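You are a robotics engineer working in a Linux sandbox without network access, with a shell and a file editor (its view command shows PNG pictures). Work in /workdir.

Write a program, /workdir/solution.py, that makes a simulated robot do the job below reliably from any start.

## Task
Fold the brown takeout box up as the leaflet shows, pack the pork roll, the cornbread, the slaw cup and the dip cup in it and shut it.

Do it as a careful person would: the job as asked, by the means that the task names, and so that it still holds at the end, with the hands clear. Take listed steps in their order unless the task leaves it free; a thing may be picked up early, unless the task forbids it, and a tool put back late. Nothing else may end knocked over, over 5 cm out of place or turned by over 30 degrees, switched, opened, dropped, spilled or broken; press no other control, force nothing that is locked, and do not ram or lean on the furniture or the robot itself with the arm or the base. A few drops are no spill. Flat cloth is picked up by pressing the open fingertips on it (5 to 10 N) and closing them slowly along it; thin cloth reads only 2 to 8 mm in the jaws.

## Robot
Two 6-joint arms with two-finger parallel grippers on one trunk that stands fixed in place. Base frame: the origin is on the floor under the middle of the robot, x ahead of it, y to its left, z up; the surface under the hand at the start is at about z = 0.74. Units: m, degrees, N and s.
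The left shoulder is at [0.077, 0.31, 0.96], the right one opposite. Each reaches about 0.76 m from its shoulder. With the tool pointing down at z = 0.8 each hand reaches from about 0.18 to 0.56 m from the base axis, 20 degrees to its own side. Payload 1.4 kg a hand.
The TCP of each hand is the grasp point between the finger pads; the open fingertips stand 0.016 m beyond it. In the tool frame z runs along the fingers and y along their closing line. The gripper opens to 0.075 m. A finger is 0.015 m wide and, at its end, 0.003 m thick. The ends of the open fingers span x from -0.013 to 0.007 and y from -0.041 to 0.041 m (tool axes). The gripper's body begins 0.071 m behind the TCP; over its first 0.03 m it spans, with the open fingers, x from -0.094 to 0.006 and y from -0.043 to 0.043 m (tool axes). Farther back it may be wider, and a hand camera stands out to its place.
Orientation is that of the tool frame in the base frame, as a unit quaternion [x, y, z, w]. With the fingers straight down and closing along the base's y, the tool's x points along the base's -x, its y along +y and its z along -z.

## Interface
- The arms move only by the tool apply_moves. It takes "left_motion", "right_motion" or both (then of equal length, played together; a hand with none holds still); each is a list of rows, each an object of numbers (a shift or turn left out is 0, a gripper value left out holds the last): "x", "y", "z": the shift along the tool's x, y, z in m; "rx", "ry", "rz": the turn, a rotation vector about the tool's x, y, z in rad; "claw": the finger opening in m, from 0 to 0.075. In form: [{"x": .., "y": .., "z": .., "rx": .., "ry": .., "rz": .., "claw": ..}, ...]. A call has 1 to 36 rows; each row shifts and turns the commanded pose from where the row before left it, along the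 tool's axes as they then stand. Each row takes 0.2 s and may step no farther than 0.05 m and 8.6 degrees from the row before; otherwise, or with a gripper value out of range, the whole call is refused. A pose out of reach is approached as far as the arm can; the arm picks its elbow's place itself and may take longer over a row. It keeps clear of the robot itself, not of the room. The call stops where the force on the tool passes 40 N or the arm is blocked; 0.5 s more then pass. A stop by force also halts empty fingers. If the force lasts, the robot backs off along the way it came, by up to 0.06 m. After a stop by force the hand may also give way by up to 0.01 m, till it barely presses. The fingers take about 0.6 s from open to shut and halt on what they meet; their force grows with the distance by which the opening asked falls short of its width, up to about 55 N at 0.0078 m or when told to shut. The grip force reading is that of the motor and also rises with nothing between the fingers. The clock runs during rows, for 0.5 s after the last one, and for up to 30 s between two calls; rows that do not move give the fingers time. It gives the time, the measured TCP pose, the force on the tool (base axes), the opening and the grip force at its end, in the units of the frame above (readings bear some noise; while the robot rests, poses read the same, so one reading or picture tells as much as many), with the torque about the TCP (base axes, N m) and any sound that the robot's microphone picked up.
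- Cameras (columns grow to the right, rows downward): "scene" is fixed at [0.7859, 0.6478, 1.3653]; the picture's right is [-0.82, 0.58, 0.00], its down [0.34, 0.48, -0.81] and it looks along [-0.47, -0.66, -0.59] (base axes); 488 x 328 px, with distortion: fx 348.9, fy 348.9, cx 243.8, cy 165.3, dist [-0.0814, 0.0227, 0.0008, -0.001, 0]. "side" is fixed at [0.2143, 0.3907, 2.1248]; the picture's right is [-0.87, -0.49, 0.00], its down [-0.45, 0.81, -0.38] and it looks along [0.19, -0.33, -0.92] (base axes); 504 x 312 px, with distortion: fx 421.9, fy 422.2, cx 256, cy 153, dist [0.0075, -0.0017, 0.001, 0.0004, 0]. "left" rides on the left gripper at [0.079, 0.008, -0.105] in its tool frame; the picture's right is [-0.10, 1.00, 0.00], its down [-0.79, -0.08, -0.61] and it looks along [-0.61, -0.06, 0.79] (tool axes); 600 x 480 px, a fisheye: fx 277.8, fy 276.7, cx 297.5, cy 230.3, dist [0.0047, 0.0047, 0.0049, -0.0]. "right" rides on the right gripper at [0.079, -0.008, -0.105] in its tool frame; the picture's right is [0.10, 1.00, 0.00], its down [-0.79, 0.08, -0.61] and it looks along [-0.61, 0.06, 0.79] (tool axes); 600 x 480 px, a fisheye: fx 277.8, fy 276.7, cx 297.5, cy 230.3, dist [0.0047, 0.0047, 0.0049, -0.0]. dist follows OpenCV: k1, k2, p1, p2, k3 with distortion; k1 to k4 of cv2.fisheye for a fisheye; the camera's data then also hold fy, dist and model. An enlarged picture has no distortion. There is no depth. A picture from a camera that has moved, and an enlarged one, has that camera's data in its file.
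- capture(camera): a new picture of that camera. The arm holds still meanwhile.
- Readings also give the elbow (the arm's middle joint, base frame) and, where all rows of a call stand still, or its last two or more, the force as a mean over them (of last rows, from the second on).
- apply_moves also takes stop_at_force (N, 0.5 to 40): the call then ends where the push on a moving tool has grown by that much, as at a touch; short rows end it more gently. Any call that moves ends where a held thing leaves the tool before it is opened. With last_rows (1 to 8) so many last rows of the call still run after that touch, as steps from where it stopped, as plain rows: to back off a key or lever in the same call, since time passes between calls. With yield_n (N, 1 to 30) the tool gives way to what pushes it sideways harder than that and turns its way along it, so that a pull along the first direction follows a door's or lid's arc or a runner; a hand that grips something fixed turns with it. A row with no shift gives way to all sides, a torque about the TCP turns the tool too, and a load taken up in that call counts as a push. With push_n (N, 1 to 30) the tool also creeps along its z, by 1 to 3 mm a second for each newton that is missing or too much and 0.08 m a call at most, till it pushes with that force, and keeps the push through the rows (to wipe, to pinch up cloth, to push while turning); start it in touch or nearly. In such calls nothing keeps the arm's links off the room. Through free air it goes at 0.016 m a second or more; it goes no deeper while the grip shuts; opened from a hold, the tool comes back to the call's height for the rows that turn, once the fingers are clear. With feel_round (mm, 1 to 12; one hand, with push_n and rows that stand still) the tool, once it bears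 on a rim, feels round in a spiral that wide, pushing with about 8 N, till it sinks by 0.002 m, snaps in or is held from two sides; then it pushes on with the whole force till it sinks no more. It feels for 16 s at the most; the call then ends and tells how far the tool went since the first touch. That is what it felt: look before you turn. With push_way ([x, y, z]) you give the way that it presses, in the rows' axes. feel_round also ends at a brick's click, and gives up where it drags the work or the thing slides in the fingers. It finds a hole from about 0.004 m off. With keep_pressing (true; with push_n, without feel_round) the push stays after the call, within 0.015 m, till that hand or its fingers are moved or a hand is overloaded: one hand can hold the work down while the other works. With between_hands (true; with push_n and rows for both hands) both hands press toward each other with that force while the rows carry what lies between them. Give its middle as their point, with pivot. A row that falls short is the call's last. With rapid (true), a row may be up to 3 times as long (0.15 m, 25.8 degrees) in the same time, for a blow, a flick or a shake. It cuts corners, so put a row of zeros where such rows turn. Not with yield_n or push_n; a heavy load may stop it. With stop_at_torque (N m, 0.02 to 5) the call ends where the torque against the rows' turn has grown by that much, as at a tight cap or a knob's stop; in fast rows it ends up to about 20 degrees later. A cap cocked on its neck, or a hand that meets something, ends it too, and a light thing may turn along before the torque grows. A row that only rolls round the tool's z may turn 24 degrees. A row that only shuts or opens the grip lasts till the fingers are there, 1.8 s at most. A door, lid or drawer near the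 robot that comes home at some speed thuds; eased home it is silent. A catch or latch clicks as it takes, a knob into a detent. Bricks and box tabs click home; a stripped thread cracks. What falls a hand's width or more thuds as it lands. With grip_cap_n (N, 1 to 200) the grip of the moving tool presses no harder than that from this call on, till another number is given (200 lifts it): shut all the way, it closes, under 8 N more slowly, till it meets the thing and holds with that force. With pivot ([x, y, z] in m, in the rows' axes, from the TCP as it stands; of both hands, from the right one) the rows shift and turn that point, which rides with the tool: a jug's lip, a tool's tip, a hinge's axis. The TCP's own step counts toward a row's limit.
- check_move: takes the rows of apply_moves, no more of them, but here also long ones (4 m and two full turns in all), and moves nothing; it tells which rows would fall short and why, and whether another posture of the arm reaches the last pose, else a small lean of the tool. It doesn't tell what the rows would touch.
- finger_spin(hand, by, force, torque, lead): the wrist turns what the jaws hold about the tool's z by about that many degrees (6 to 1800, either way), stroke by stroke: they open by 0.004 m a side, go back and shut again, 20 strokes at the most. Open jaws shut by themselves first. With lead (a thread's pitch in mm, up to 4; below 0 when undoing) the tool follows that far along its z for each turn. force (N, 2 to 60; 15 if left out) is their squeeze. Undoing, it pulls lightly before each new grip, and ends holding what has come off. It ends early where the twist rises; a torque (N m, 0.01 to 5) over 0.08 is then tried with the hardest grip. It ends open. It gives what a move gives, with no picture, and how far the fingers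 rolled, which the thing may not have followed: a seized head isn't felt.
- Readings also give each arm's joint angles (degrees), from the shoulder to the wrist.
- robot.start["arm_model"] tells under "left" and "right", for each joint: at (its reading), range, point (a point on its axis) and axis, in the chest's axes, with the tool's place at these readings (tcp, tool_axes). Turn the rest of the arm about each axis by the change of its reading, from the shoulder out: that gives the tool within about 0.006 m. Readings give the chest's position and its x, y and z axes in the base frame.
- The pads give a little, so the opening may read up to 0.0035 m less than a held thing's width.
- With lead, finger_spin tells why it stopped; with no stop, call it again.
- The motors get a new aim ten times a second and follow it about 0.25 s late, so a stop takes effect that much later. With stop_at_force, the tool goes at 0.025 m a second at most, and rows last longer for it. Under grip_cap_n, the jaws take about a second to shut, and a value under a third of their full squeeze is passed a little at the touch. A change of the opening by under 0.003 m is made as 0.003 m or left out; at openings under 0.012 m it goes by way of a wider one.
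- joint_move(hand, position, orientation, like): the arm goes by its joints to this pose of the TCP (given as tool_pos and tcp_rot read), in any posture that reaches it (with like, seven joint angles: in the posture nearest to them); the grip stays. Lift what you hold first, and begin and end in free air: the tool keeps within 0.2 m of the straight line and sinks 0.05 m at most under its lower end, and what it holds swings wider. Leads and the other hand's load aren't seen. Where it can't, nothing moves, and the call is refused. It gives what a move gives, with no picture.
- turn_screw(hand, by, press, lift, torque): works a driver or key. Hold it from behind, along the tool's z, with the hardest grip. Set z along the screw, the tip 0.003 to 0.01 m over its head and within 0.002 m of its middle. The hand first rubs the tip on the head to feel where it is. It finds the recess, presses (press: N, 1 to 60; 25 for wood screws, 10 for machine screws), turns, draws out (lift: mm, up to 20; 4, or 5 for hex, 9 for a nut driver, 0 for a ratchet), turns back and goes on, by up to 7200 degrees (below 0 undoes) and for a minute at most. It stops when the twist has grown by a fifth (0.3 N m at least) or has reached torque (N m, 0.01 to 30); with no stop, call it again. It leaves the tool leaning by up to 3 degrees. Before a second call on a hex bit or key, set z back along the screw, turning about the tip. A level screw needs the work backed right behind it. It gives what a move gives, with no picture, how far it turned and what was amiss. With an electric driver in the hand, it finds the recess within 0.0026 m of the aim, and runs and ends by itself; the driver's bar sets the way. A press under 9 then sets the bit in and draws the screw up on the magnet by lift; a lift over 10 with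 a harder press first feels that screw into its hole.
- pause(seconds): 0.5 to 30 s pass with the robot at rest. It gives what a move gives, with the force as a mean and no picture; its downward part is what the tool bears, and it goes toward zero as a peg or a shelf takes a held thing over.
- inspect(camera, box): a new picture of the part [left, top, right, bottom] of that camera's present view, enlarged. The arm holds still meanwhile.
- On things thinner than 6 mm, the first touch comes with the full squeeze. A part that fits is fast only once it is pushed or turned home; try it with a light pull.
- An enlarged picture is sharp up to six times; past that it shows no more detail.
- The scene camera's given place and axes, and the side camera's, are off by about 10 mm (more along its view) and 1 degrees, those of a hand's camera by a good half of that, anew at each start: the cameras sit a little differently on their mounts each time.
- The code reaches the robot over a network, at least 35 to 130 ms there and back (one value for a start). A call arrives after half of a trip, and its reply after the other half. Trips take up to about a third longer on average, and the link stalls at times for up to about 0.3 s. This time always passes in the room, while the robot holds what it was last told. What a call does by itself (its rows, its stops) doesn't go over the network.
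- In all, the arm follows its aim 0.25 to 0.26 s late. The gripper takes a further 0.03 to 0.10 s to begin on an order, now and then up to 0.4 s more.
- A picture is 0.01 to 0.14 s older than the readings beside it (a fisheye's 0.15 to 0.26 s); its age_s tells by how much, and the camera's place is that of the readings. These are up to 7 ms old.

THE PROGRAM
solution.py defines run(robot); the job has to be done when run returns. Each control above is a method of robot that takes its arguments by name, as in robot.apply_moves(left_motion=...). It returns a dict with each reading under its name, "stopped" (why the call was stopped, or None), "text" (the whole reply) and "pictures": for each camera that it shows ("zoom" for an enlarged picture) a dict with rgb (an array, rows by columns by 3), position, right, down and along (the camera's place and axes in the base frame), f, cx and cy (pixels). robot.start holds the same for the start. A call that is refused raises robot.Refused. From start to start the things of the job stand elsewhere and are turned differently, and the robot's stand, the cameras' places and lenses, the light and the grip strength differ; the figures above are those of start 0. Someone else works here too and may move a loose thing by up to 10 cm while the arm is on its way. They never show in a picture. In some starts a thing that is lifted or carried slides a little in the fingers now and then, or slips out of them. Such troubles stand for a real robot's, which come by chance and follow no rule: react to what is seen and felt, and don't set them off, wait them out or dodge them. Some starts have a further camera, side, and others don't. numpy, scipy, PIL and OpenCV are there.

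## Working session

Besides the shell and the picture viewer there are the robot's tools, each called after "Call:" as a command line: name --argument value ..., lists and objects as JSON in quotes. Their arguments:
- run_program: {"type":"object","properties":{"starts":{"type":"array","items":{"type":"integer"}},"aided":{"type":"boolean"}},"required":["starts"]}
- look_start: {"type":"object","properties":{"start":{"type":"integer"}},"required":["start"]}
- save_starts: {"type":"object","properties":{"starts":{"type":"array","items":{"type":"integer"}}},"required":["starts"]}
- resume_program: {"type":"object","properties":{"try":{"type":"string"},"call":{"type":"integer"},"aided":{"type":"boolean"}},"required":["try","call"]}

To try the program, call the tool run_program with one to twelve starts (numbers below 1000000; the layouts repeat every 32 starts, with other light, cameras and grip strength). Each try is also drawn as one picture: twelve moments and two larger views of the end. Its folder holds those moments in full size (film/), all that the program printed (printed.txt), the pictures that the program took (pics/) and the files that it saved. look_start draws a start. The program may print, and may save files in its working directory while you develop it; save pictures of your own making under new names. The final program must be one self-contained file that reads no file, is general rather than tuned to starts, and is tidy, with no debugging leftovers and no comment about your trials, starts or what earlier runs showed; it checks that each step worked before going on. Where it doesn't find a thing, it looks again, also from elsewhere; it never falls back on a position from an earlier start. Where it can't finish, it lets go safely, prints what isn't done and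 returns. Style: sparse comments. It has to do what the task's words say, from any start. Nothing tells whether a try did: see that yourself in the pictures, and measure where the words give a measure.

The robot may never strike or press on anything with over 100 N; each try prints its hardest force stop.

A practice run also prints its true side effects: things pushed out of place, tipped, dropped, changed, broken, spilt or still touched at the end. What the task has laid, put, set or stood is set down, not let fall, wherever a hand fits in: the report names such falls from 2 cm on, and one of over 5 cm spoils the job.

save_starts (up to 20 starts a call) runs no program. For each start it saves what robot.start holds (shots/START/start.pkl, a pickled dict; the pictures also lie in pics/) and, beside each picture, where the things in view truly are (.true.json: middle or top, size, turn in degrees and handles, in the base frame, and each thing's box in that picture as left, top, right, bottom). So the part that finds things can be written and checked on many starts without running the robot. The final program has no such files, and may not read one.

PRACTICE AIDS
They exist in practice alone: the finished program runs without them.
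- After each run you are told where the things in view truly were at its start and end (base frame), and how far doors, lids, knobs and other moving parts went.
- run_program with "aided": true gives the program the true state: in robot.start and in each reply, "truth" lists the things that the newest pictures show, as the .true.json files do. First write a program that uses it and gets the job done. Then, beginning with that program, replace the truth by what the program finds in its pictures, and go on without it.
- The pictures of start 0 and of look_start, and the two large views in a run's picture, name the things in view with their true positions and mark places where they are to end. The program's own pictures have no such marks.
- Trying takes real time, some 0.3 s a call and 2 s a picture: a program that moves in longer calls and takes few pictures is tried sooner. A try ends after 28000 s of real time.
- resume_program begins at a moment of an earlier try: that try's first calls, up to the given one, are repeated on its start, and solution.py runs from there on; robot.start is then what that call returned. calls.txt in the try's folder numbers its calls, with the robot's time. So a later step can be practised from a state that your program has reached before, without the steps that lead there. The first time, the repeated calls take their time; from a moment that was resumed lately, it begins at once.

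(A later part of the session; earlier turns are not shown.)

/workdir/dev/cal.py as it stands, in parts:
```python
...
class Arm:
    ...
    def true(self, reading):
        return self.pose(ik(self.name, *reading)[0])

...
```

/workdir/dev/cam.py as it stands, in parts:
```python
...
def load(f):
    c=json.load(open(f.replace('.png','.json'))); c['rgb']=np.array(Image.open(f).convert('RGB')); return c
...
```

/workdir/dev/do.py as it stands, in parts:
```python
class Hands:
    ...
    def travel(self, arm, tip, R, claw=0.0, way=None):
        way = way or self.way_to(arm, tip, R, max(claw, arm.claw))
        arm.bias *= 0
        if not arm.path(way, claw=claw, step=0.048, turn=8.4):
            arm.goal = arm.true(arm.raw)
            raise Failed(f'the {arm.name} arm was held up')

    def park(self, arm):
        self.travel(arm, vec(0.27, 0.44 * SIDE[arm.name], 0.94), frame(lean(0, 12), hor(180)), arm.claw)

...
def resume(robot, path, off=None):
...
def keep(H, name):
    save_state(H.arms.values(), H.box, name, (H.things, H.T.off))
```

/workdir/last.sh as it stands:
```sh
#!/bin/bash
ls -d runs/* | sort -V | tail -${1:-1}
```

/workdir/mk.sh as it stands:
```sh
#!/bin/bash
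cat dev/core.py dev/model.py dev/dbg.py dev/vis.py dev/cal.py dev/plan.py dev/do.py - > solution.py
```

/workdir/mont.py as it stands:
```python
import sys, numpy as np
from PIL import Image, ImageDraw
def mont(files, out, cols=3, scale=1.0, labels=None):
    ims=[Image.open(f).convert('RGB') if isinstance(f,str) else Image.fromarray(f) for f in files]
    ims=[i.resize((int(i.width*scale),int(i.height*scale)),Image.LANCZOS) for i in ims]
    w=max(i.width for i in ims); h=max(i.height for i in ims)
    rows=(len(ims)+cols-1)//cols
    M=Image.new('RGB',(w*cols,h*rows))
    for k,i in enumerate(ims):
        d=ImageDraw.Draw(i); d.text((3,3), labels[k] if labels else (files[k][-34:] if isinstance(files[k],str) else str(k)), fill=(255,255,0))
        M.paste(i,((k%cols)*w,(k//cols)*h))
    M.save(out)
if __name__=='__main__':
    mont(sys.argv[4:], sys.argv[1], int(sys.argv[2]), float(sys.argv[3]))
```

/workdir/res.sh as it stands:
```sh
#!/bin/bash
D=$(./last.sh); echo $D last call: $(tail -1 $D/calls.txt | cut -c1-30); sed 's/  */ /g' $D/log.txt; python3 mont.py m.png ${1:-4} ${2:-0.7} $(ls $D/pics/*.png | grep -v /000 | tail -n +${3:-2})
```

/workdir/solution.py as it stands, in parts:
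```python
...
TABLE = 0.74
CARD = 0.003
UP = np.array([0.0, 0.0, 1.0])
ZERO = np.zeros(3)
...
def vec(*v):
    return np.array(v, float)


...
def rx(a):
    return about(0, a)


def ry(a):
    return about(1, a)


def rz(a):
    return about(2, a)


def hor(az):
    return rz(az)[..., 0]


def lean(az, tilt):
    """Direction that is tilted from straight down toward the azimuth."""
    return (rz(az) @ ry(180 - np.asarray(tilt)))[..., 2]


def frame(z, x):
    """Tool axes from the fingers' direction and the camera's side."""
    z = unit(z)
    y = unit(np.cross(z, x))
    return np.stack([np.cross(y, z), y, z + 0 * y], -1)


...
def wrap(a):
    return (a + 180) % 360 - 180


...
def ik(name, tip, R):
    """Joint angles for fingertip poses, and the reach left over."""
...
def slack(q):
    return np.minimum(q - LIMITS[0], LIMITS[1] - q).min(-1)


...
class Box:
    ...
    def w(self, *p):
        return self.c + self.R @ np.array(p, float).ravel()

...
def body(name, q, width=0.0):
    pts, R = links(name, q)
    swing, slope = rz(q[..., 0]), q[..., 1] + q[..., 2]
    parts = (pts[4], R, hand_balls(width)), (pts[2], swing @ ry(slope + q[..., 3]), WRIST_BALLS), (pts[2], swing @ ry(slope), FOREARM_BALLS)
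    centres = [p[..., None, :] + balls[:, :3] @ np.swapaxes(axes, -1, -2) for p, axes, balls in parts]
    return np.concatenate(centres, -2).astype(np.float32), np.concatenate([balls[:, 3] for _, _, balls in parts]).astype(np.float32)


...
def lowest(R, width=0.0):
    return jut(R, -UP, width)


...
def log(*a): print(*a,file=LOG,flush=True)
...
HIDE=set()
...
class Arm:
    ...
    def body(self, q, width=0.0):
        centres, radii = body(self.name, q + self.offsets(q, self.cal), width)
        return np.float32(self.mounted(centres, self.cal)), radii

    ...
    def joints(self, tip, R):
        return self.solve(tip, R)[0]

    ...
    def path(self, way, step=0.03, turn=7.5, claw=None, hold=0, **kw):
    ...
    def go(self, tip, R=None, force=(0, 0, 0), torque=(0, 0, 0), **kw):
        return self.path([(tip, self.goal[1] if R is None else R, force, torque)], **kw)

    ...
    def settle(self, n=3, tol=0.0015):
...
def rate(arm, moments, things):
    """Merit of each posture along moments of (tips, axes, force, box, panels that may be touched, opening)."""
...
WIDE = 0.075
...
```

```bash
cd /workdir; ./res.sh 3 0.9 1 | cut -c1-220
```

```text
runs/072_start17 last call: 401 716.5 s capture
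14 40 [ 0.5 -1. -2.7] [-4.6 3.8 17.4] 0.0092 33.6 [405 -244 175] fw=90 iw=110 ls=90 top=70
18 15 [ 1.8 -1.9 -5.2] [-3.5 4.3 19.2] 0.0098 18.3 [405 -244 175] fw=90 iw=101 ls=90 top=79
NOTE left heard: click, click
18 15 [ 1.8 -1.9 -5.3] [-2.8 2.6 19.9] 0.0098 18.3 [405 -244 175] fw=90 iw=101 ls=90 top=79
18 8 [ 2.8 -1.8 -16.2] [ 0.4 -0.7 15.1] 0.0106 10.2 [405 -243 175] fw=90 iw=99 ls=90 top=81
[405 -243 175] fw=90 iw=99 ls=90 top=81
best 0.9603429077667622 [-0.1 -0.1 0.1] [ 0.1 -0.5 -0.9] [ 0.5 0.8 -0.4] 0.040290453
3 [-0.6 1.7 -1.2] [-5.6 -1. 3.6] [404 -244 174] fw=90 iw=99 ls=90 top=81
7 [ 0.2 1.7 -1.6] [-5.5 -1. 8.1] [404 -244 174] fw=90 iw=99 ls=90 top=81
11 [-0.1 2.3 -2. ] [-4.9 0.3 11.7] [404 -244 174] fw=90 iw=99 ls=90 top=81
15 [ 0.1 2.8 -2.1] [-3.1 -0.4 16.2] [404 -244 174] fw=90 iw=99 ls=90 top=81
19 [ 0.6 3.3 -2.4] [-0.3 -0.5 20.1] [404 -244 174] fw=90 iw=99 ls=90 top=81
up [404 -244 174] fw=90 iw=99 lfe=90 ls=90 top=81
open [404 -245 174] fw=90 iw=98 lfe=90 ls=90 top=81
[404 -245 174] fw=90 iw=98 lfe=90 ls=90 top=81
```

```bash
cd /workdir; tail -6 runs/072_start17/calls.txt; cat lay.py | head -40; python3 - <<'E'
import json,glob,numpy as np
for n in range(31):
    T={}
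    for f in glob.glob(f'shots/{n}/pics/*.true.json')+glob.glob(f'shots/{n}/*.true.json'):
        d=json.load(open(f)); d=d if isinstance(d,list) else d.get('things',d)
        for t in d: T[t['name']]=t
    s=''
    b=T['brown takeout box']; s+='%2d box %4.0f %4.0f %4.0f |'%(n,b['centre'][0]*1e3,b['centre'][1]*1e3,b['yaw']%360)
    for k in ('pork roll','cornbread','slaw cup','dip cup'):
        t=T.get(k)
        if not t: s+=' none |'; continue
        c=np.array(t['centre']); v=c[:2]-[.06,.3]; w=c[:2]-[.06,-.3]
        s+=' %4.0f %4.0f L%3.0f R%3.0f'%(c[0]*1e3,c[1]*1e3,np.hypot(*v)*1e3,np.hypot(*w)*1e3)+(' a%3.0f'%((t['yaw']-np.degrees(np.arctan2(v[1],v[0]))+90)%180-90) if k[0] in 'pc' else '')+' |'
    print(s)
print(T['pork roll'],T['cornbread'],T['slaw cup'],T['dip cup'])
E
```

```text
396 710.4 s apply_moves
397 712.6 s apply_moves
398 716.2 s pause
399 716.3 s capture
400 716.4 s capture
401 716.5 s capture
import json,glob,pickle,numpy as np,cv2
exec(open('dev/core.py').read())
HALF=np.array([(0,-202),(95.9,-202),(99,-145.5),(142.3,-147.7),(152.5,-128),(154.4,88.8),(152.5,128),(142.3,147.7),(97.2,150.7),(124,169),(141.5,200.4),(141.5,293.3),(97.2,310.2),(80,362),(0,362)])/1000
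OUT=np.r_[HALF,HALF[-2:0:-1]*[-1,1]]
def things(n):
    o={}
    for f in glob.glob(f'shots/{n}/pics/*.true.json')+glob.glob(f'shots/{n}/*.true.json'):
        d=json.load(open(f)); d=d if isinstance(d,list) else d.get('things',d)
        for t in d: o.setdefault(t['name'],t)
    return o
if __name__=='__main__':
    import sys; sys.path.insert(0,'dev'); import cam
    tiles=[]
    for n in range(31):
        o=things(n); b=o['brown takeout box']; c=np.array(b['centre'][:2]); yaw=b['yaw']%360
        print(n,c,yaw,[(k[:4],(np.round((np.array(o[k]['centre'][:2])-c)@rz(yaw)[:2,:2]*100).astype(int)).tolist()) for k in ('pork roll','cornbread','slaw cup','dip cup') if k in o])
        cm=cam.load(glob.glob(f'shots/{n}/pics/*side.png')[0]); res=0.004
        im=cam.ortho(cm,(0,0),180,(-0.95,0.05),(-0.7,0.7),res,0.74).copy()
        px=lambda p:(int((0.7-p[1])/res),int((0.95-p[0])/res))
        cv2.polylines(im,[np.array([px(c+rz(yaw)[:2,:2]@p) for p in OUT])],True,(255,255,0),1)
        for s in (1,-1): cv2.circle(im,px((0.06,0.3*s)),4,(255,0,0),-1)
        tiles.append(im)
    from mont import mont
    mont(tiles[:30],'m2.png',6,1.0,[str(i) for i in range(30)])
 0 box  413 -205  112 |  568   60 L562 R623 a-83 |  741   90 L713 R785 a-62 |  680  -28 L701 R677 |  636  201 L584 R763 |
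 1 box  262 -167  126 |  524  201 L474 R683 a 57 |  621  167 L577 R730 a  9 |  650   19 L653 R671 |  468   79 L464 R557 |
 2 box  401 -172  170 |  318  206 L275 R568 a-24 |  296   55 L340 R426 a-72 |  565  136 L531 R667 |  423  180 L382 R602 |
 3 box  316 -149  138 |  512  174 L469 R655 a 38 |  569   91 L550 R642 a-42 |  705  152 L662 R788 |  590  -90 L658 R570 |
 4 box  414  -98  133 |  644  273 L585 R818 a-74 |  750  199 L697 R852 a-29 |  554  190 L506 R696 |  716  113 L682 R775 |
 5 box  412 -205  143 |  384  271 L325 R657 a 62 |  324  106 L328 R484 a 72 |  645  132 L609 R727 |  460   72 L460 R546 |
 6 box  343  -94  159 |  667  291 L607 R847 a 37 |  629  144 L590 R722 a 63 |  703  -32 L724 R697 |  538  196 L489 R689 |
 7 box  324 -173  143 |  688  -54 L721 R674 a 55 |  564   89 L546 R637 a-41 |  557 -166 L681 R515 |  543   -3 L570 R567 |
 8 box  379 -104  140 |  554  200 L504 R703 a 81 |  616   76 L599 R671 a-25 |  704  115 L670 R766 |  702  -55 L734 R687 |
 9 box  449   86  183 |  354  489 L350 R842 a 44 |  329  351 L274 R704 a  5 |  585  473 L553 R934 |  425  362 L370 R756 |
10 box  312 -218  149 |  624   74 L608 R677 a 62 |  643  -43 L676 R637 a 58 |  523  -24 L565 R539 |  430   37 L454 R500 |
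11 box  361  -73  149 |  545  143 L510 R657 a 79 |  679   88 L654 R731 a 41 |  654  297 L594 R842 |  584   16 L596 R612 |
12 box  282 -106  141 |  557  206 L506 R709 a  6 |  578   48 L576 R624 a 52 |  700   55 L685 R732 |  404  147 L376 R564 |
13 box  377 -191  163 |  382  208 L335 R601 a-59 |  304   86 L325 R457 a  1 |  593  108 L567 R671 |  645  248 L587 R802 |
14 box  322 -121  150 |  506  180 L462 R655 a  9 |  655  159 L611 R751 a 13 |  649   -2 L662 R660 |  394  135 L373 R548 |
15 box  315 -218  129 |  583  151 L544 R691 a 70 |  450   67 L454 R536 a-88 |  541  -20 L578 R557 |  675  -34 L700 R670 |
16 box  454   38  131 |  736   22 L731 R749 a  2 |  736  209 L682 R846 a-42 |  679  360 L622 R905 |  606  253 L548 R777 |
17 box  412 -213  175 |  495   37 L508 R550 a 29 |  349   72 L368 R471 a-88 |  577  185 L530 R709 |  459  211 L409 R648 |
18 box  409 -213  181 |  631  139 L593 R720 a-66 |  341   59 L370 R456 a-28 |  482  120 L459 R595 |  361  197 L318 R581 |
19 box  455 -292  203 |  374    8 L429 R440 a 50 |  566   90 L548 R639 a 10 |  511  172 L469 R653 |  400  174 L363 R583 |
20 box  389  -99  131 |  635  245 L578 R792 a-25 |  725  134 L685 R794 a 79 |  548  189 L500 R691 |  613  135 L577 R704 |
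21 box  431 -234  158 |  470  246 L414 R683 a-80 |  472   67 L473 R552 a 32 |  568  140 L533 R672 |  581   -6 L604 R598 |
22 box  300 -130  123 |  521  128 L492 R629 a 38 |  391  133 L371 R545 a 65 |  650  -92 L708 R626 |  562    8 L581 R589 |
23 box  346 -231  169 |  429  133 L405 R569 a-58 |  531   64 L527 R595 a-45 |  299   57 L341 R430 |  503  249 L446 R705 |
24 box  304 -125  120 |  488  110 L468 R593 a-31 |  675   75 L655 R720 a-89 |  648  -64 L692 R634 |  353  119 L344 R511 |
25 box  354 -152  136 |  588   29 L593 R622 a 54 |  704   -9 L714 R707 a 59 |  469   94 L458 R568 |  674  139 L635 R755 |
26 box  450 -268  184 |  556  166 L514 R681 a-55 |  453   97 L442 R559 a-10 |  411    4 L459 R464 |  408  227 L356 R632 |
27 box  360 -144  123 |  470   95 L458 R569 a-20 |  616   26 L620 R645 a-77 |  511  197 L463 R671 |  381   77 L391 R495 |
28 box  275 -156  137 |  482  102 L466 R583 a 66 |  602  153 L562 R706 a  2 |  664  -28 L687 R662 |  589 -117 L674 R560 |
29 box  280 -227  142 |  606  102 L581 R678 a-85 |  416   64 L427 R509 a -1 |  509  -23 L553 R528 |  586 -107 L665 R560 |
30 box  473 -165  155 |  501  198 L453 R665 a 23 |  383   78 L392 R497 a 71 |  608   94 L585 R675 |  374  161 L343 R558 |
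{'name': 'pork roll', 'centre': [0.501, 0.198, 0.759], 'size': [0.125, 0.052, 0.038], 'yaw': 10.0, 'tilt': 0, 'foot_top_z': [0.74, 0.778], 'box': [147, 239, 184, 279]} {'name': 'cornbread', 'centre': [0.383, 0.078, 0.757], 'size': [0.052, 0.052, 0.034], 'yaw': -144.0, 'tilt': 0, 'foot_top_z': [0.74, 0.774], 'box': [83, 205, 117, 246]} {'name': 'slaw cup', 'centre': [0.608, 0.094, 0.76], 'size': [0.056, 0.056, 0.04], 'yaw': -156.0, 'tilt': 0, 'foot_top_z': [0.74, 0.78]} {'name': 'dip cup', 'centre': [0.374, 0.161, 0.756], 'size': [0.05, 0.05, 0.032], 'yaw': -102.0, 'tilt': 0, 'foot_top_z': [0.74, 0.772], 'box': [114, 201, 144, 233]}
```

```bash
cd /workdir; cat > t2.py <<'E'
from solution import *
for flip in (1,-1):
  for p in (0,10,20,30,40,45,50,55,60):
    R=frame(lean(0,p),hor(0)*flip+UP*flip*0.01) if p else frame(-UP,hor(0)*flip)
    R=ry(-p)@frame(-UP,hor(0)*flip)
    r=np.arange(0.2,0.85,0.005); tip=np.c_[0.06+r,0.3+0*r,0.74+0.018+0*r]
    q,reach=ik('left',tip,np.tile(R,(len(r),1,1))); ok=(slack(q)>3)&(reach>0.005)
    C,rad=body('left',q[ok][-1:],0.07) if ok.any() else (None,None)
    print(flip,p,(r[ok].min(),r[ok].max(),round(float((C[0,32:,2]-rad[32:]).min()-0.74),3),q[ok][-1]) if ok.any() else None)
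E
python3 t2.py
```

```text
1 0 None
1 10 None
1 20 None
1 30 None
1 40 None
1 45 None
1 50 None
1 55 None
1 60 None
-1 0 (np.float64(0.2), np.float64(0.48000000000000026), 0.055, array([ 0. , 73.6, 34.7, 71.6,  0. ,  0. ]))
-1 10 (np.float64(0.2), np.float64(0.5250000000000004), 0.054, array([ 0. , 73.4, 34.4, 62.2,  0. ,  0. ]))
-1 20 (np.float64(0.2), np.float64(0.5700000000000003), 0.052, array([ 0. , 73.5, 35.1, 51.4,  0. ,  0. ]))
-1 30 (np.float64(0.2), np.float64(0.6150000000000004), 0.049, array([ 0. , 74.9, 34.9, 40.2,  0. ,  0. ]))
-1 40 (np.float64(0.25000000000000006), np.float64(0.6600000000000004), 0.044, array([ 0. , 78.9, 31.3, 29.9,  0. ,  0. ]))
-1 45 (np.float64(0.2700000000000001), np.float64(0.6800000000000004), 0.031, array([ 0. , 80.6, 30.5, 23.9,  0. ,  0. ]))
-1 50 (np.float64(0.2900000000000001), np.float64(0.6950000000000005), 0.018, array([ 0. , 80.1, 34.7, 15.2,  0. ,  0. ]))
-1 55 (np.float64(0.3050000000000001), np.float64(0.7100000000000004), 0.004, array([ 0. , 81.1, 36.3,  7.6,  0. ,  0. ]))
-1 60 (np.float64(0.3300000000000001), np.float64(0.7250000000000005), -0.01, array([ 0. , 83.3, 35.6,  1.1,  0. ,  0. ]))
```

```bash
cd /workdir; cat > dev/food.py <<'E'


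FOODS = {'pork roll': (0.125, 0.052, 0.038), 'cornbread': (0.052, 0.052, 0.034), 'slaw cup': (0.056, 0.056, 0.04), 'dip cup': (0.05, 0.05, 0.032)}
SQUEEZE = {'pork roll': 12, 'cornbread': 4, 'slaw cup': 6, 'dip cup': 6}


class Food:
    def __init__(self, name, x, y, yaw, floor=TABLE):
        self.name, self.size, self.round = name, vec(*FOODS[name]), 'cup' in name
        self.c, self.yaw = vec(x, y, floor), yaw

    def slabs(self):
        middle, half = self.c + UP * self.size[2] / 2, self.size / 2
        if self.round:
            return [(middle, rz(a), half * [0.98, 0.55, 1]) for a in (0, 60, 120)]
        return [(middle, rz(self.yaw), half)]

    def turns(self):
        """Turns after which it looks the same."""
        return np.arange(0, 360, 15 if self.round else 180 if self.size[0] > 0.1 else 90)

    def grips(self):
        """Fingertip places and tool axes in the thing's own frame, and their drawbacks."""
        long = self.size[0] > 0.1
        grid = np.meshgrid(self.turns(), np.arange(-30, 56, 7.0), (0, -12, 12, -24, 24) if long else (0,), (0, -0.02, 0.02, -0.04, 0.04) if long else (0,))
        turn, pitch, side, along = (a.ravel() for a in grid)
        Rs = rz(turn) @ rx(side) @ ry(-pitch) @ frame(-UP, vec(-1, 0, 0))
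        low = 0.008 + lowest(Rs, self.size[1] + 0.012)
        depth = np.clip(self.size[2] * 0.55 - low, 0.004, 0.01)
        tips = np.multiply.outer(along, vec(1, 0, 0)) + Rs[..., 2] * [1, 1, 0] * depth[:, None] + UP * np.maximum(low, self.size[2] * 0.3)[:, None]
        return tips, Rs, np.abs(pitch) / 250 + np.abs(side) / 80 + np.abs(along) * 8


def plan_carry(arm, food, goals, box, things, high):
    """The best grip with which this hand can take the thing to one of the goals: merit, grip, goal and turn."""
    tips, Rs, flaw = food.grips()
    wide, loose = min(WIDE, food.size[1] + 0.022), food.size[1] + 0.009
    P, Q = food.c + tips @ rz(food.yaw).T, rz(food.yaw) @ Rs
    take = rate(arm, [(P + UP * z, Q, ZERO, box, (), wide) for z in (0, 0.025, high)], things) - flaw
    best = -np.inf, None, None, None
    for i in np.argsort(-take)[:14]:
        if take[i] < max(best[0], 0.05):
            break
        ends = [(goal, goal.yaw + turn) for goal in goals for turn in goal.turns()]
        places, yaws = np.array([goal.c for goal, _ in ends]), np.array([yaw for _, yaw in ends])
        P1, Q1 = places + rz(yaws) @ tips[i], rz(yaws) @ Rs[i]
        q0, q1 = arm.joints(P[i], Q[i]), arm.joints(P1, Q1)
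        rough = q1[:, 0] - q0[0] - (q1[:, 5] - q0[5])
        turn = rough + wrap(yaws - food.yaw - rough)
        moments = [(P1 + UP * z, Q1, ZERO, box, (), loose) for z in (0, 0.025, high)]
        moments += [(P[i] + (P1 - P[i]) * f + UP * high, rz(turn * f) @ Q[i], ZERO, box, (), loose) for f in (0.25, 0.5, 0.75)]
        score = np.minimum(take[i], rate(arm, moments, things) * 1.5 - flaw[i]) - np.abs(turn) / 1500
        k = np.argmax(score)
        if score[k] > best[0]:
            best = score[k], (tips[i], Rs[i]), ends[k][0], turn[k]
    return best


def carry(H, arm, food, grip, goal, turn, high):
    tip, R = food.c + rz(food.yaw) @ grip[0], rz(food.yaw) @ grip[1]
    end, R1 = goal.c + rz(food.yaw + turn) @ grip[0], rz(turn) @ R
    H.travel(arm, tip + UP * high, R, min(WIDE, food.size[1] + 0.022))
    arm.go(tip + UP * 0.035)
    arm.settle(2)
    H.robot.capture(camera=arm.name)
    arm.go(tip, step=0.015)
    arm.settle(1)
    arm.grip(0, SQUEEZE[food.name], hold=1)
    say = lambda s: log('  ', s, 'w %.1f' % (arm.width * 1000), arm.last[arm.name + '_finger_force'], 'err', (arm.pos - arm.goal[0]) * 1000, arm.force, [(np.array(t['centre']) * 1000, t['yaw'], t['tilt']) for t in arm.last.get('truth', []) if t['name'] == food.name])
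    say('shut')
    arm.go(tip + UP * high, step=0.02)
    say('up')
    arm.path([(tip + (end - tip) * f + UP * high, rz(turn * f) @ R) for f in np.linspace(0, 1, 7)[1:]], step=0.035)
    arm.settle(2)
    say('over')
    H.robot.capture(camera=arm.name)
    arm.go(end + UP * 0.006, step=0.02)
    arm.settle(1)
    arm.go(end - UP * 0.003, step=0.005)
    say('down')
    arm.grip(arm.width + 0.009, hold=1)
    arm.go(end + UP * high, step=0.02)
    say('free')
    food.c, food.yaw = goal.c, food.yaw + turn
E
sed -i 's#dev/do.py - >#dev/do.py dev/food.py - >#' mk.sh
./mk.sh <<'E'
def run(robot):
    H,L,R,B=resume(robot,'/workdir/runs/072_start17/s7.pkl'); HIDE.update(('lbe','rbe','rs','rfe'))
    try:
        H.T.take(robot.start)
        H.park(R); H.park(L)
        r=robot.capture(camera='side')
        log([t['name'] for t in r['truth']])
        T={'pork roll':(0.495, 0.037,-2),'cornbread':(0.349, 0.072,54),'slaw cup':(0.577, 0.185,0),'dip cup':(0.459, 0.211,0)}
        F={n:Food(n,x+H.T.off[0],y+H.T.off[1],a+H.T.off[2]) for n,(x,y,a) in T.items()}
        spots={'pork roll':(0,0.05),'cornbread':(0.06,-0.025),'slaw cup':(-0.058,-0.025),'dip cup':(0.002,-0.03)}
        for n,f in F.items():
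            others=[s for g in F.values() if g is not f for s in g.slabs()]
            goal=Food(n,*B.w(*spots[n],0)[:2],B.yaw,TABLE+CARD)
            t0=time.time()
            plans=[(*plan_carry(a,f,[goal],B,others,0.075),a) for a in (L,R)]
            s,grip,goal,turn,arm=max(plans,key=lambda p:p[0])
            log(n,[p[0] for p in plans],arm.name,grip and (grip[0]*1000,grip[1][:,2]),turn,time.time()-t0)
            assert s>0
            H.things=others+f.slabs()
            carry(H,arm,f,grip,goal,turn,0.075)
            H.things=others+f.slabs()
            H.park(arm)
        keep(H,'s8')
    except (Failed,AssertionError) as e:
        log('FAIL',e)
    robot.capture(camera='scene')
E
cat > t.py <<'E'
from solution import *
class Rb:
    start=pickle.load(open('shots/17/start.pkl','rb'))
rb=Rb(); rb.start['truth']=[]
H,L,R,B=resume(rb,'/workdir/runs/072_start17/s7.pkl')
print(B.angles,H.T.off)
np.set_printoptions(precision=2)
T={'pork roll':(0.495, 0.037,-2),'cornbread':(0.349, 0.072,54),'slaw cup':(0.577, 0.185,0),'dip cup':(0.459, 0.211,0)}
F={n:Food(n,x+H.T.off[0],y+H.T.off[1],a+H.T.off[2]) for n,(x,y,a) in T.items()}
spots={'pork roll':(0,0.05),'cornbread':(0.06,-0.025),'slaw cup':(-0.058,-0.025),'dip cup':(0.002,-0.03)}
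for n,f in F.items():
    others=[s for g in F.values() if g is not f for s in g.slabs()]
    goal=Food(n,*B.w(*spots[n],0)[:2],B.yaw,TABLE+CARD)
    t0=time.time()
    plans=[(*plan_carry(a,f,[goal],B,others,0.075),a) for a in (L,R)]
    s,grip,goal_,turn,arm=max(plans,key=lambda p:p[0])
    print(n,[p[0] for p in plans],arm.name,grip and (grip[0]*1000,grip[1][:,2]),turn,time.time()-t0)
    f.c,f.yaw=goal.c,goal.yaw
E
python3 t.py
```

```text
{'base': 0.0, 'front': 90.4, 'top': 69.6, 'inner': 110.4, 'back': 0.1, 'lid': -0.1, 'flap': 0.0, 'near': 90.0, 'near back ear': 84.9, 'near front ear': 89.9, 'near wing': 0.1, 'far': 90.0, 'far back ear': 84.4, 'far front ear': 83.8, 'far wing': 0.0} [ 0.  -0.   0.6]
pork roll [np.float64(-125.05), np.float64(0.866)] right (array([ 5.25,  0.  , 11.4 ]), array([ 0.54,  0.  , -0.84])) -2.9999999999999716 0.30789852142333984
cornbread [np.float64(-125.02866666666667), np.float64(0.9126666666666666)] right (array([ 1.97,  0.  , 10.2 ]), array([ 0.21,  0.  , -0.98])) -58.99999999999992 0.609283447265625
slaw cup [np.float64(-125.07933333333332), -inf] left (array([ 3.26,  0.  , 12.  ]), array([ 0.33,  0.  , -0.95])) -4.999999999999929 0.1851179599761963
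dip cup [np.float64(-125.01133333333333), np.float64(0.2860720839301745)] right (array([ 2.7 ,  2.7 , 12.39]), array([ 0.52,  0.52, -0.68])) -35.000000000000014 0.3452799320220947
```

```bash
cd /workdir; ./mk.sh <<'E'
def run(robot):
    H,L,R,B=resume(robot,'/workdir/runs/072_start17/s7.pkl'); HIDE.update(('lbe','rbe','rs','rfe'))
    try:
        H.T.take(robot.start)
        H.park(R); H.park(L)
        T={'pork roll':(0.495, 0.037,-2),'cornbread':(0.349, 0.072,54),'slaw cup':(0.577, 0.185,0),'dip cup':(0.459, 0.211,0)}
        F={n:Food(n,x+H.T.off[0],y+H.T.off[1],a+H.T.off[2]) for n,(x,y,a) in T.items()}
        spots={'pork roll':(0,0.05),'cornbread':(0.06,-0.025),'slaw cup':(-0.058,-0.025),'dip cup':(0.002,-0.03)}
        log(H.T.off*1000,B.c)
        for n,f in F.items():
          others=[s for g in F.values() if g is not f for s in g.slabs()]
          for stage in (0,1):
            goal=Food(n,*B.w(*spots[n],0)[:2],B.yaw,TABLE+CARD)
            plans=[(*plan_carry(a,f,[goal],B,others,0.075),a) for a in (L,R)]
            direct=max(p[0] for p in plans)>0.4 or stage
            if not direct:
                plans=[(*plan_carry(a,f,[Food(n,0.4,-0.04,0)],B,others,0.075),a) for a in (L,R)]
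            s,grip,goal,turn,arm=max(plans,key=lambda p:p[0])
            log(n,[p[0] for p in plans],arm.name,grip and (grip[0]*1000,grip[1][:,2]),turn,goal.c*1000)
            assert s>0
            H.things=others+f.slabs()
            carry(H,arm,f,grip,goal,turn,0.075)
            H.things=others+f.slabs()
            H.park(arm)
            if direct: break
        keep(H,'s8')
    except (Failed,AssertionError) as e:
        log('FAIL',e)
    robot.capture(camera='scene'); robot.capture(camera='side')
E
```

```text
(no output)
```

Call:
resume_program --try "072_start17" --call 398 --aided true

```text
start 17: the program ran to its end; ended at 883 s after 111 calls; force stops 0; side effects: to roll broken; picture: runs/073_start17/film.png
truly, at the start (base frame, m): brown takeout box middle [0.412, -0.213, 0.741], turned 175.0 degrees; pork roll middle [0.495, 0.037, 0.759], turned -2.0 degrees; brown takeout box inside top [0.412, -0.215, 0.743], turned 175.0 degrees; cornbread middle [0.349, 0.072, 0.757], turned 54.0 degrees; slaw cup middle [0.577, 0.185, 0.76], turned -172.0 degrees; dip cup middle [0.459, 0.211, 0.756], turned 15.0 degrees; brown takeout box right side middle [0.285, -0.203, 0.741], turned to 0.0 degrees (shut 90.0, open 0.0); brown takeout box right front ear middle [0.294, -0.086, 0.741], turned to -0.0 degrees (shut 90.0, open 0.0); brown takeout box front wall middle [0.422, -0.095, 0.741], turned to -0.0 degrees (shut 90.0, open 0.0); brown takeout box wall top middle [0.424, -0.066, 0.741], turned to -0.0 degrees (shut 90.0, open 0.0); brown takeout box right back ear middle [0.275, -0.32, 0.741], turned to 0.0 degrees (shut 90.0, open 0.0); brown takeout box inner wall middle [0.426, -0.036, 0.741], turned to -0.0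 degrees (shut 90.0, open 0.0); brown takeout box back wall middle [0.403, -0.331, 0.741], turned to -0.0 degrees (shut 90.0, open 0.0); brown takeout box left side middle [0.54, -0.223, 0.741], turned to 0.0 degrees (shut 90.0, open 0.0); brown takeout box left front ear middle [0.549, -0.106, 0.741], turned to -0.0 degrees (shut 90.0, open 0.0); brown takeout box right lid wing middle [0.276, -0.438, 0.741], turned to 0.0 degrees (shut 90.0, open 0.0)
truly, at the end (base frame, m): brown takeout box middle [0.404, -0.245, 0.741], turned 174.0 degrees; pork roll middle [0.397, -0.294, 0.762], turned -6.0 degrees; brown takeout box inside top [0.404, -0.246, 0.743], turned 174.0 degrees; cornbread middle [0.347, -0.215, 0.76], turned -4.0 degrees; slaw cup middle [0.646, 0.117, 0.76], turned -179.0 degrees; dip cup middle [0.405, -0.215, 0.759], turned -5.0 degrees; brown takeout box right lid wing middle [0.262, -0.465, 0.742], turned to 0.1 degrees (shut 90.0, open 0.0); brown takeout box right back ear middle [0.323, -0.327, 0.768], turned to 84.8 degrees (shut 90.0, open 0.0); brown takeout box lid middle [0.379, -0.475, 0.741], turned to -0.0 degrees (shut 90.0, open 0.0); brown takeout box back wall middle [0.391, -0.362, 0.741], turned to 0.0 degrees (shut 90.0, open 0.0); brown takeout box lid flap middle [0.368, -0.583, 0.742], turned to 0.0 degrees (shut 90.0, open 0.0); brown takeout box right side middle [0.303, -0.234, 0.768], turned to 90.1 degrees (shut 90.0, open 0.0); brown takeout box left back ear middle [0.466, -0.343, 0.768], turned to 84.4 degrees (shut 90.0, open 0.0); brown takeout box left lid wing middle [0.496, -0.491, 0.742], turned to 0.0 degrees (shut 90.0, open 0.0); brown takeout box left side middle [0.505, -0.256, 0.768], turned to 90.0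 degrees (shut 90.0, open 0.0); brown takeout box wall top middle [0.414, -0.157, 0.795], turned to 81.0 degrees (shut 90.0, open 0.0)
truly, parts that move: brown takeout box right side turns from 90 (shut) to 0 (open) degrees: 0 at the start, 0 to 90.1 on the way, 90.1 at the end; brown takeout box right front ear turns from 90 (shut) to 0 (open) degrees: -0 at the start, -0 to 90 on the way, 89.6 at the end; brown takeout box front wall turns from 90 (shut) to 0 (open) degrees: -0 at the start, -0 to 90.5 on the way, 89.5 at the end; brown takeout box wall top turns from 90 (shut) to 0 (open) degrees: -0 at the start, -0 to 81.4 on the way, 81 at the end; brown takeout box right back ear turns from 90 (shut) to 0 (open) degrees: 0 at the start, 0 to 84.9 on the way, 84.8 at the end; brown takeout box inner wall turns from 90 (shut) to 0 (open) degrees: -0 at the start, -0 to 110.4 on the way, 98.1 at the end; brown takeout box back wall turns from 90 (shut) to 0 (open) degrees: -0 at the start, -0 to 0.1 on the way, 0 at the end; brown takeout box left side turns from 90 (shut) to 0 (open) degrees: 0 at the start, 0 to 90 on the way, 90 at the end
```

```bash
cd /workdir; ./res.sh 4 0.65 1 | cut -c1-220
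```

```text
runs/073_start17 last call: 509 882.9 s capture
[ 5.9 -0.3 592.6] [ 0.4 -0.2 0.7]
pork roll [np.float64(-125.05066666666667), np.float64(0.8653333333333333)] right (array([ 5.2, 0. , 11.4]), array([ 0.5, 0. , -0.8])) -4.000000000000007 [ 405.2 -295.1 743. ]
 shut w 40.6 11.9 err [-2. -0.3 -4.6] [1.5 0.5 0.1] [(array([495., 35., 759.]), -2.0, 0)]
 up w 38.9 8.4 err [ -7. -6.2 -20.4] [-0.7 -1.5 -3.3] [(array([489., 30., 818.]), -2.0, 2)]
 over w 38.1 8.4 err [-0.7 -0. -0.2] [-0.4 -0.9 -3. ] [(array([ 400., -295., 830.]), -6.0, 2)]
 down w 37.5 8.3 err [ 9.3 -0.3 8.5] [-1.8 0.1 5.8] [(array([ 410., -294., 762.]), -6.0, 0)]
 free w 46.5 0.0 err [ 4.3 -0.1 3.5] [-1. -0.2 -1.9] [(array([ 397., -294., 762.]), -6.0, 0)]
cornbread [np.float64(-125.02799999999999), np.float64(0.9119999999999999)] right (array([ 2. , 0. , 10.2]), array([ 0.2, 0. , -1. ])) -59.999999999999986 [ 352.5 -214.7 743. ]
 shut w 44.8 4.1 err [ 0.3 -0.8 -3.4] [-1.2 0.1 2.3] [(array([349., 73., 757.]), 54.0, 0)]
 up w 44.8 4.2 err [-0.6 -2.9 -6.8] [-0.6 -0.9 -1.9] [(array([348., 71., 828.]), 54.0, 1)]
 over w 44.8 3.3 err [-0. -1.2 -0.6] [ 2.4 1. -0.5] [(array([ 348., -214., 839.]), -6.0, 0)]
 down w 44.8 3.5 err [-0.7 -0.6 -0.9] [-0.6 1.4 2.8] [(array([ 348., -215., 760.]), -5.0, 0)]
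 free w 53.8 0.1 err [3.6 0.2 0. ] [-0.9 -0.2 -1. ] [(array([ 347., -215., 760.]), -4.0, 0)]
slaw cup [np.float64(0.9236049234836397), -inf] left (array([ 3.3, 0. , 12. ]), array([ 0.3, 0. , -0.9])) -0.5926147745405501 [400. -40. 740.]
 shut w 0.0 0.1 err [ 0.6 -0. -1.7] [ 0. -0.5 -0.1] [(array([646., 117., 760.]), -179.0, 0)]
 up w 0.0 0.1 err [ 1.6 -0.1 -8.6] [-0.6 0.4 -1.2] [(array([646., 117., 760.]), -179.0, 0)]
 over w 0.0 0.1 err [ 0.3 -0.1 -0.7] [-1. 2. -0.2] [(array([646., 117., 760.]), -179.0, 0)]
 down w 0.0 0.0 err [-0.5 -0.2 0.6] [-1.1 1.8 1.1] [(array([646., 117., 760.]), -179.0, 0)]
 free w 10.1 0.1 err [ 0.6 0.3 -5.7] [ 0.2 1.2 -1.9] [(array([646., 117., 760.]), -179.0, 0)]
slaw cup [np.float64(-125.01160492348363), np.float64(0.19878618504545065)] right (array([ 0.2, 0.8, 12. ]), array([ 0. , 0.1, -1. ])) 39.59261477454049 [ 470. -225.9 743. ]
 shut w 0.3 0.0 err [-0.6 -1.1 -1.2] [-0.2 0.1 0.3] [(array([646., 117., 760.]), -179.0, 0)]
 up w 0.3 0.0 err [-0.6 -1.1 -5.8] [-2.1 -1.1 -1.3] [(array([646., 117., 760.]), -179.0, 0)]
 over w 0.3 0.0 err [ 0.5 -1.1 0.7] [ 5.8 0.6 -0.7] [(array([646., 117., 760.]), -179.0, 0)]
 down w 0.3 0.1 err [-0.3 -1.3 0.4] [0.5 0.3 1.7] [(array([646., 117., 760.]), -179.0, 0)]
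 free w 8.7 0.1 err [ 1.2 0.1 -2.3] [-0.6 -0.3 -1.6] [(array([646., 117., 760.]), -179.0, 0)]
dip cup [np.float64(0.9916049234836396), np.float64(0.5791489069109138)] left (array([0.1, 0.3, 9.6]), array([ 0., 0., -1.])) -0.592614774540543 [400. -40. 740.]
 shut w 48.2 5.0 err [-2.2 1.2 -3.3] [ 1.3 -0.5 0.3] [(array([459., 211., 756.]), 15.0, 0)]
 up w 48.2 5.2 err [-1.1 1.8 -8. ] [-2.4 0.2 -2.6] [(array([462., 211., 825.]), 14.0, 2)]
 over w 48.2 4.9 err [ 0.5 -0.8 -4. ] [ 5.9 -7.5 -0.6] [(array([396., -40., 828.]), 13.0, 3)]
 down w 48.2 5.6 err [-1.6 0.1 1.5] [-1.4 2.2 2.8] [(array([394., -39., 757.]), 13.0, 3)]
 free w 57.4 0.1 err [ 0.8 0.8 -3.9] [-1.9 2.9 -0.1] [(array([392., -38., 756.]), 14.0, 0)]
dip cup [np.float64(-125.01160492348363), np.float64(0.7819959900000099)] right (array([0.8, 0. , 9.6]), array([ 0.1, 0. , -1. ])) -20.40738522545938 [ 410.7 -215.2 743. ]
 shut w 48.2 5.3 err [-1.1 -1.6 -3.6] [-2.6 -1.3 0.6] [(array([392., -41., 756.]), 14.0, 0)]
 up w 48.2 5.8 err [-2. -1.6 -7.5] [ 5.5 2.1 -0.4] [(array([391., -41., 827.]), 14.0, 1)]
 over w 48.2 5.3 err [-0.7 -0.4 -0.9] [ 0.1 0. -2.4] [(array([ 403., -214., 837.]), -6.0, 0)]
 down w 48.2 5.5 err [1.8 1.2 0.3] [-1.1 0.2 1.8] [(array([ 406., -214., 760.]), -7.0, 1)]
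 free w 57.1 0.0 err [ 0.2 1.1 -2. ] [-0.6 -1.5 -1.2] [(array([ 405., -215., 759.]), -5.0, 0)]
```

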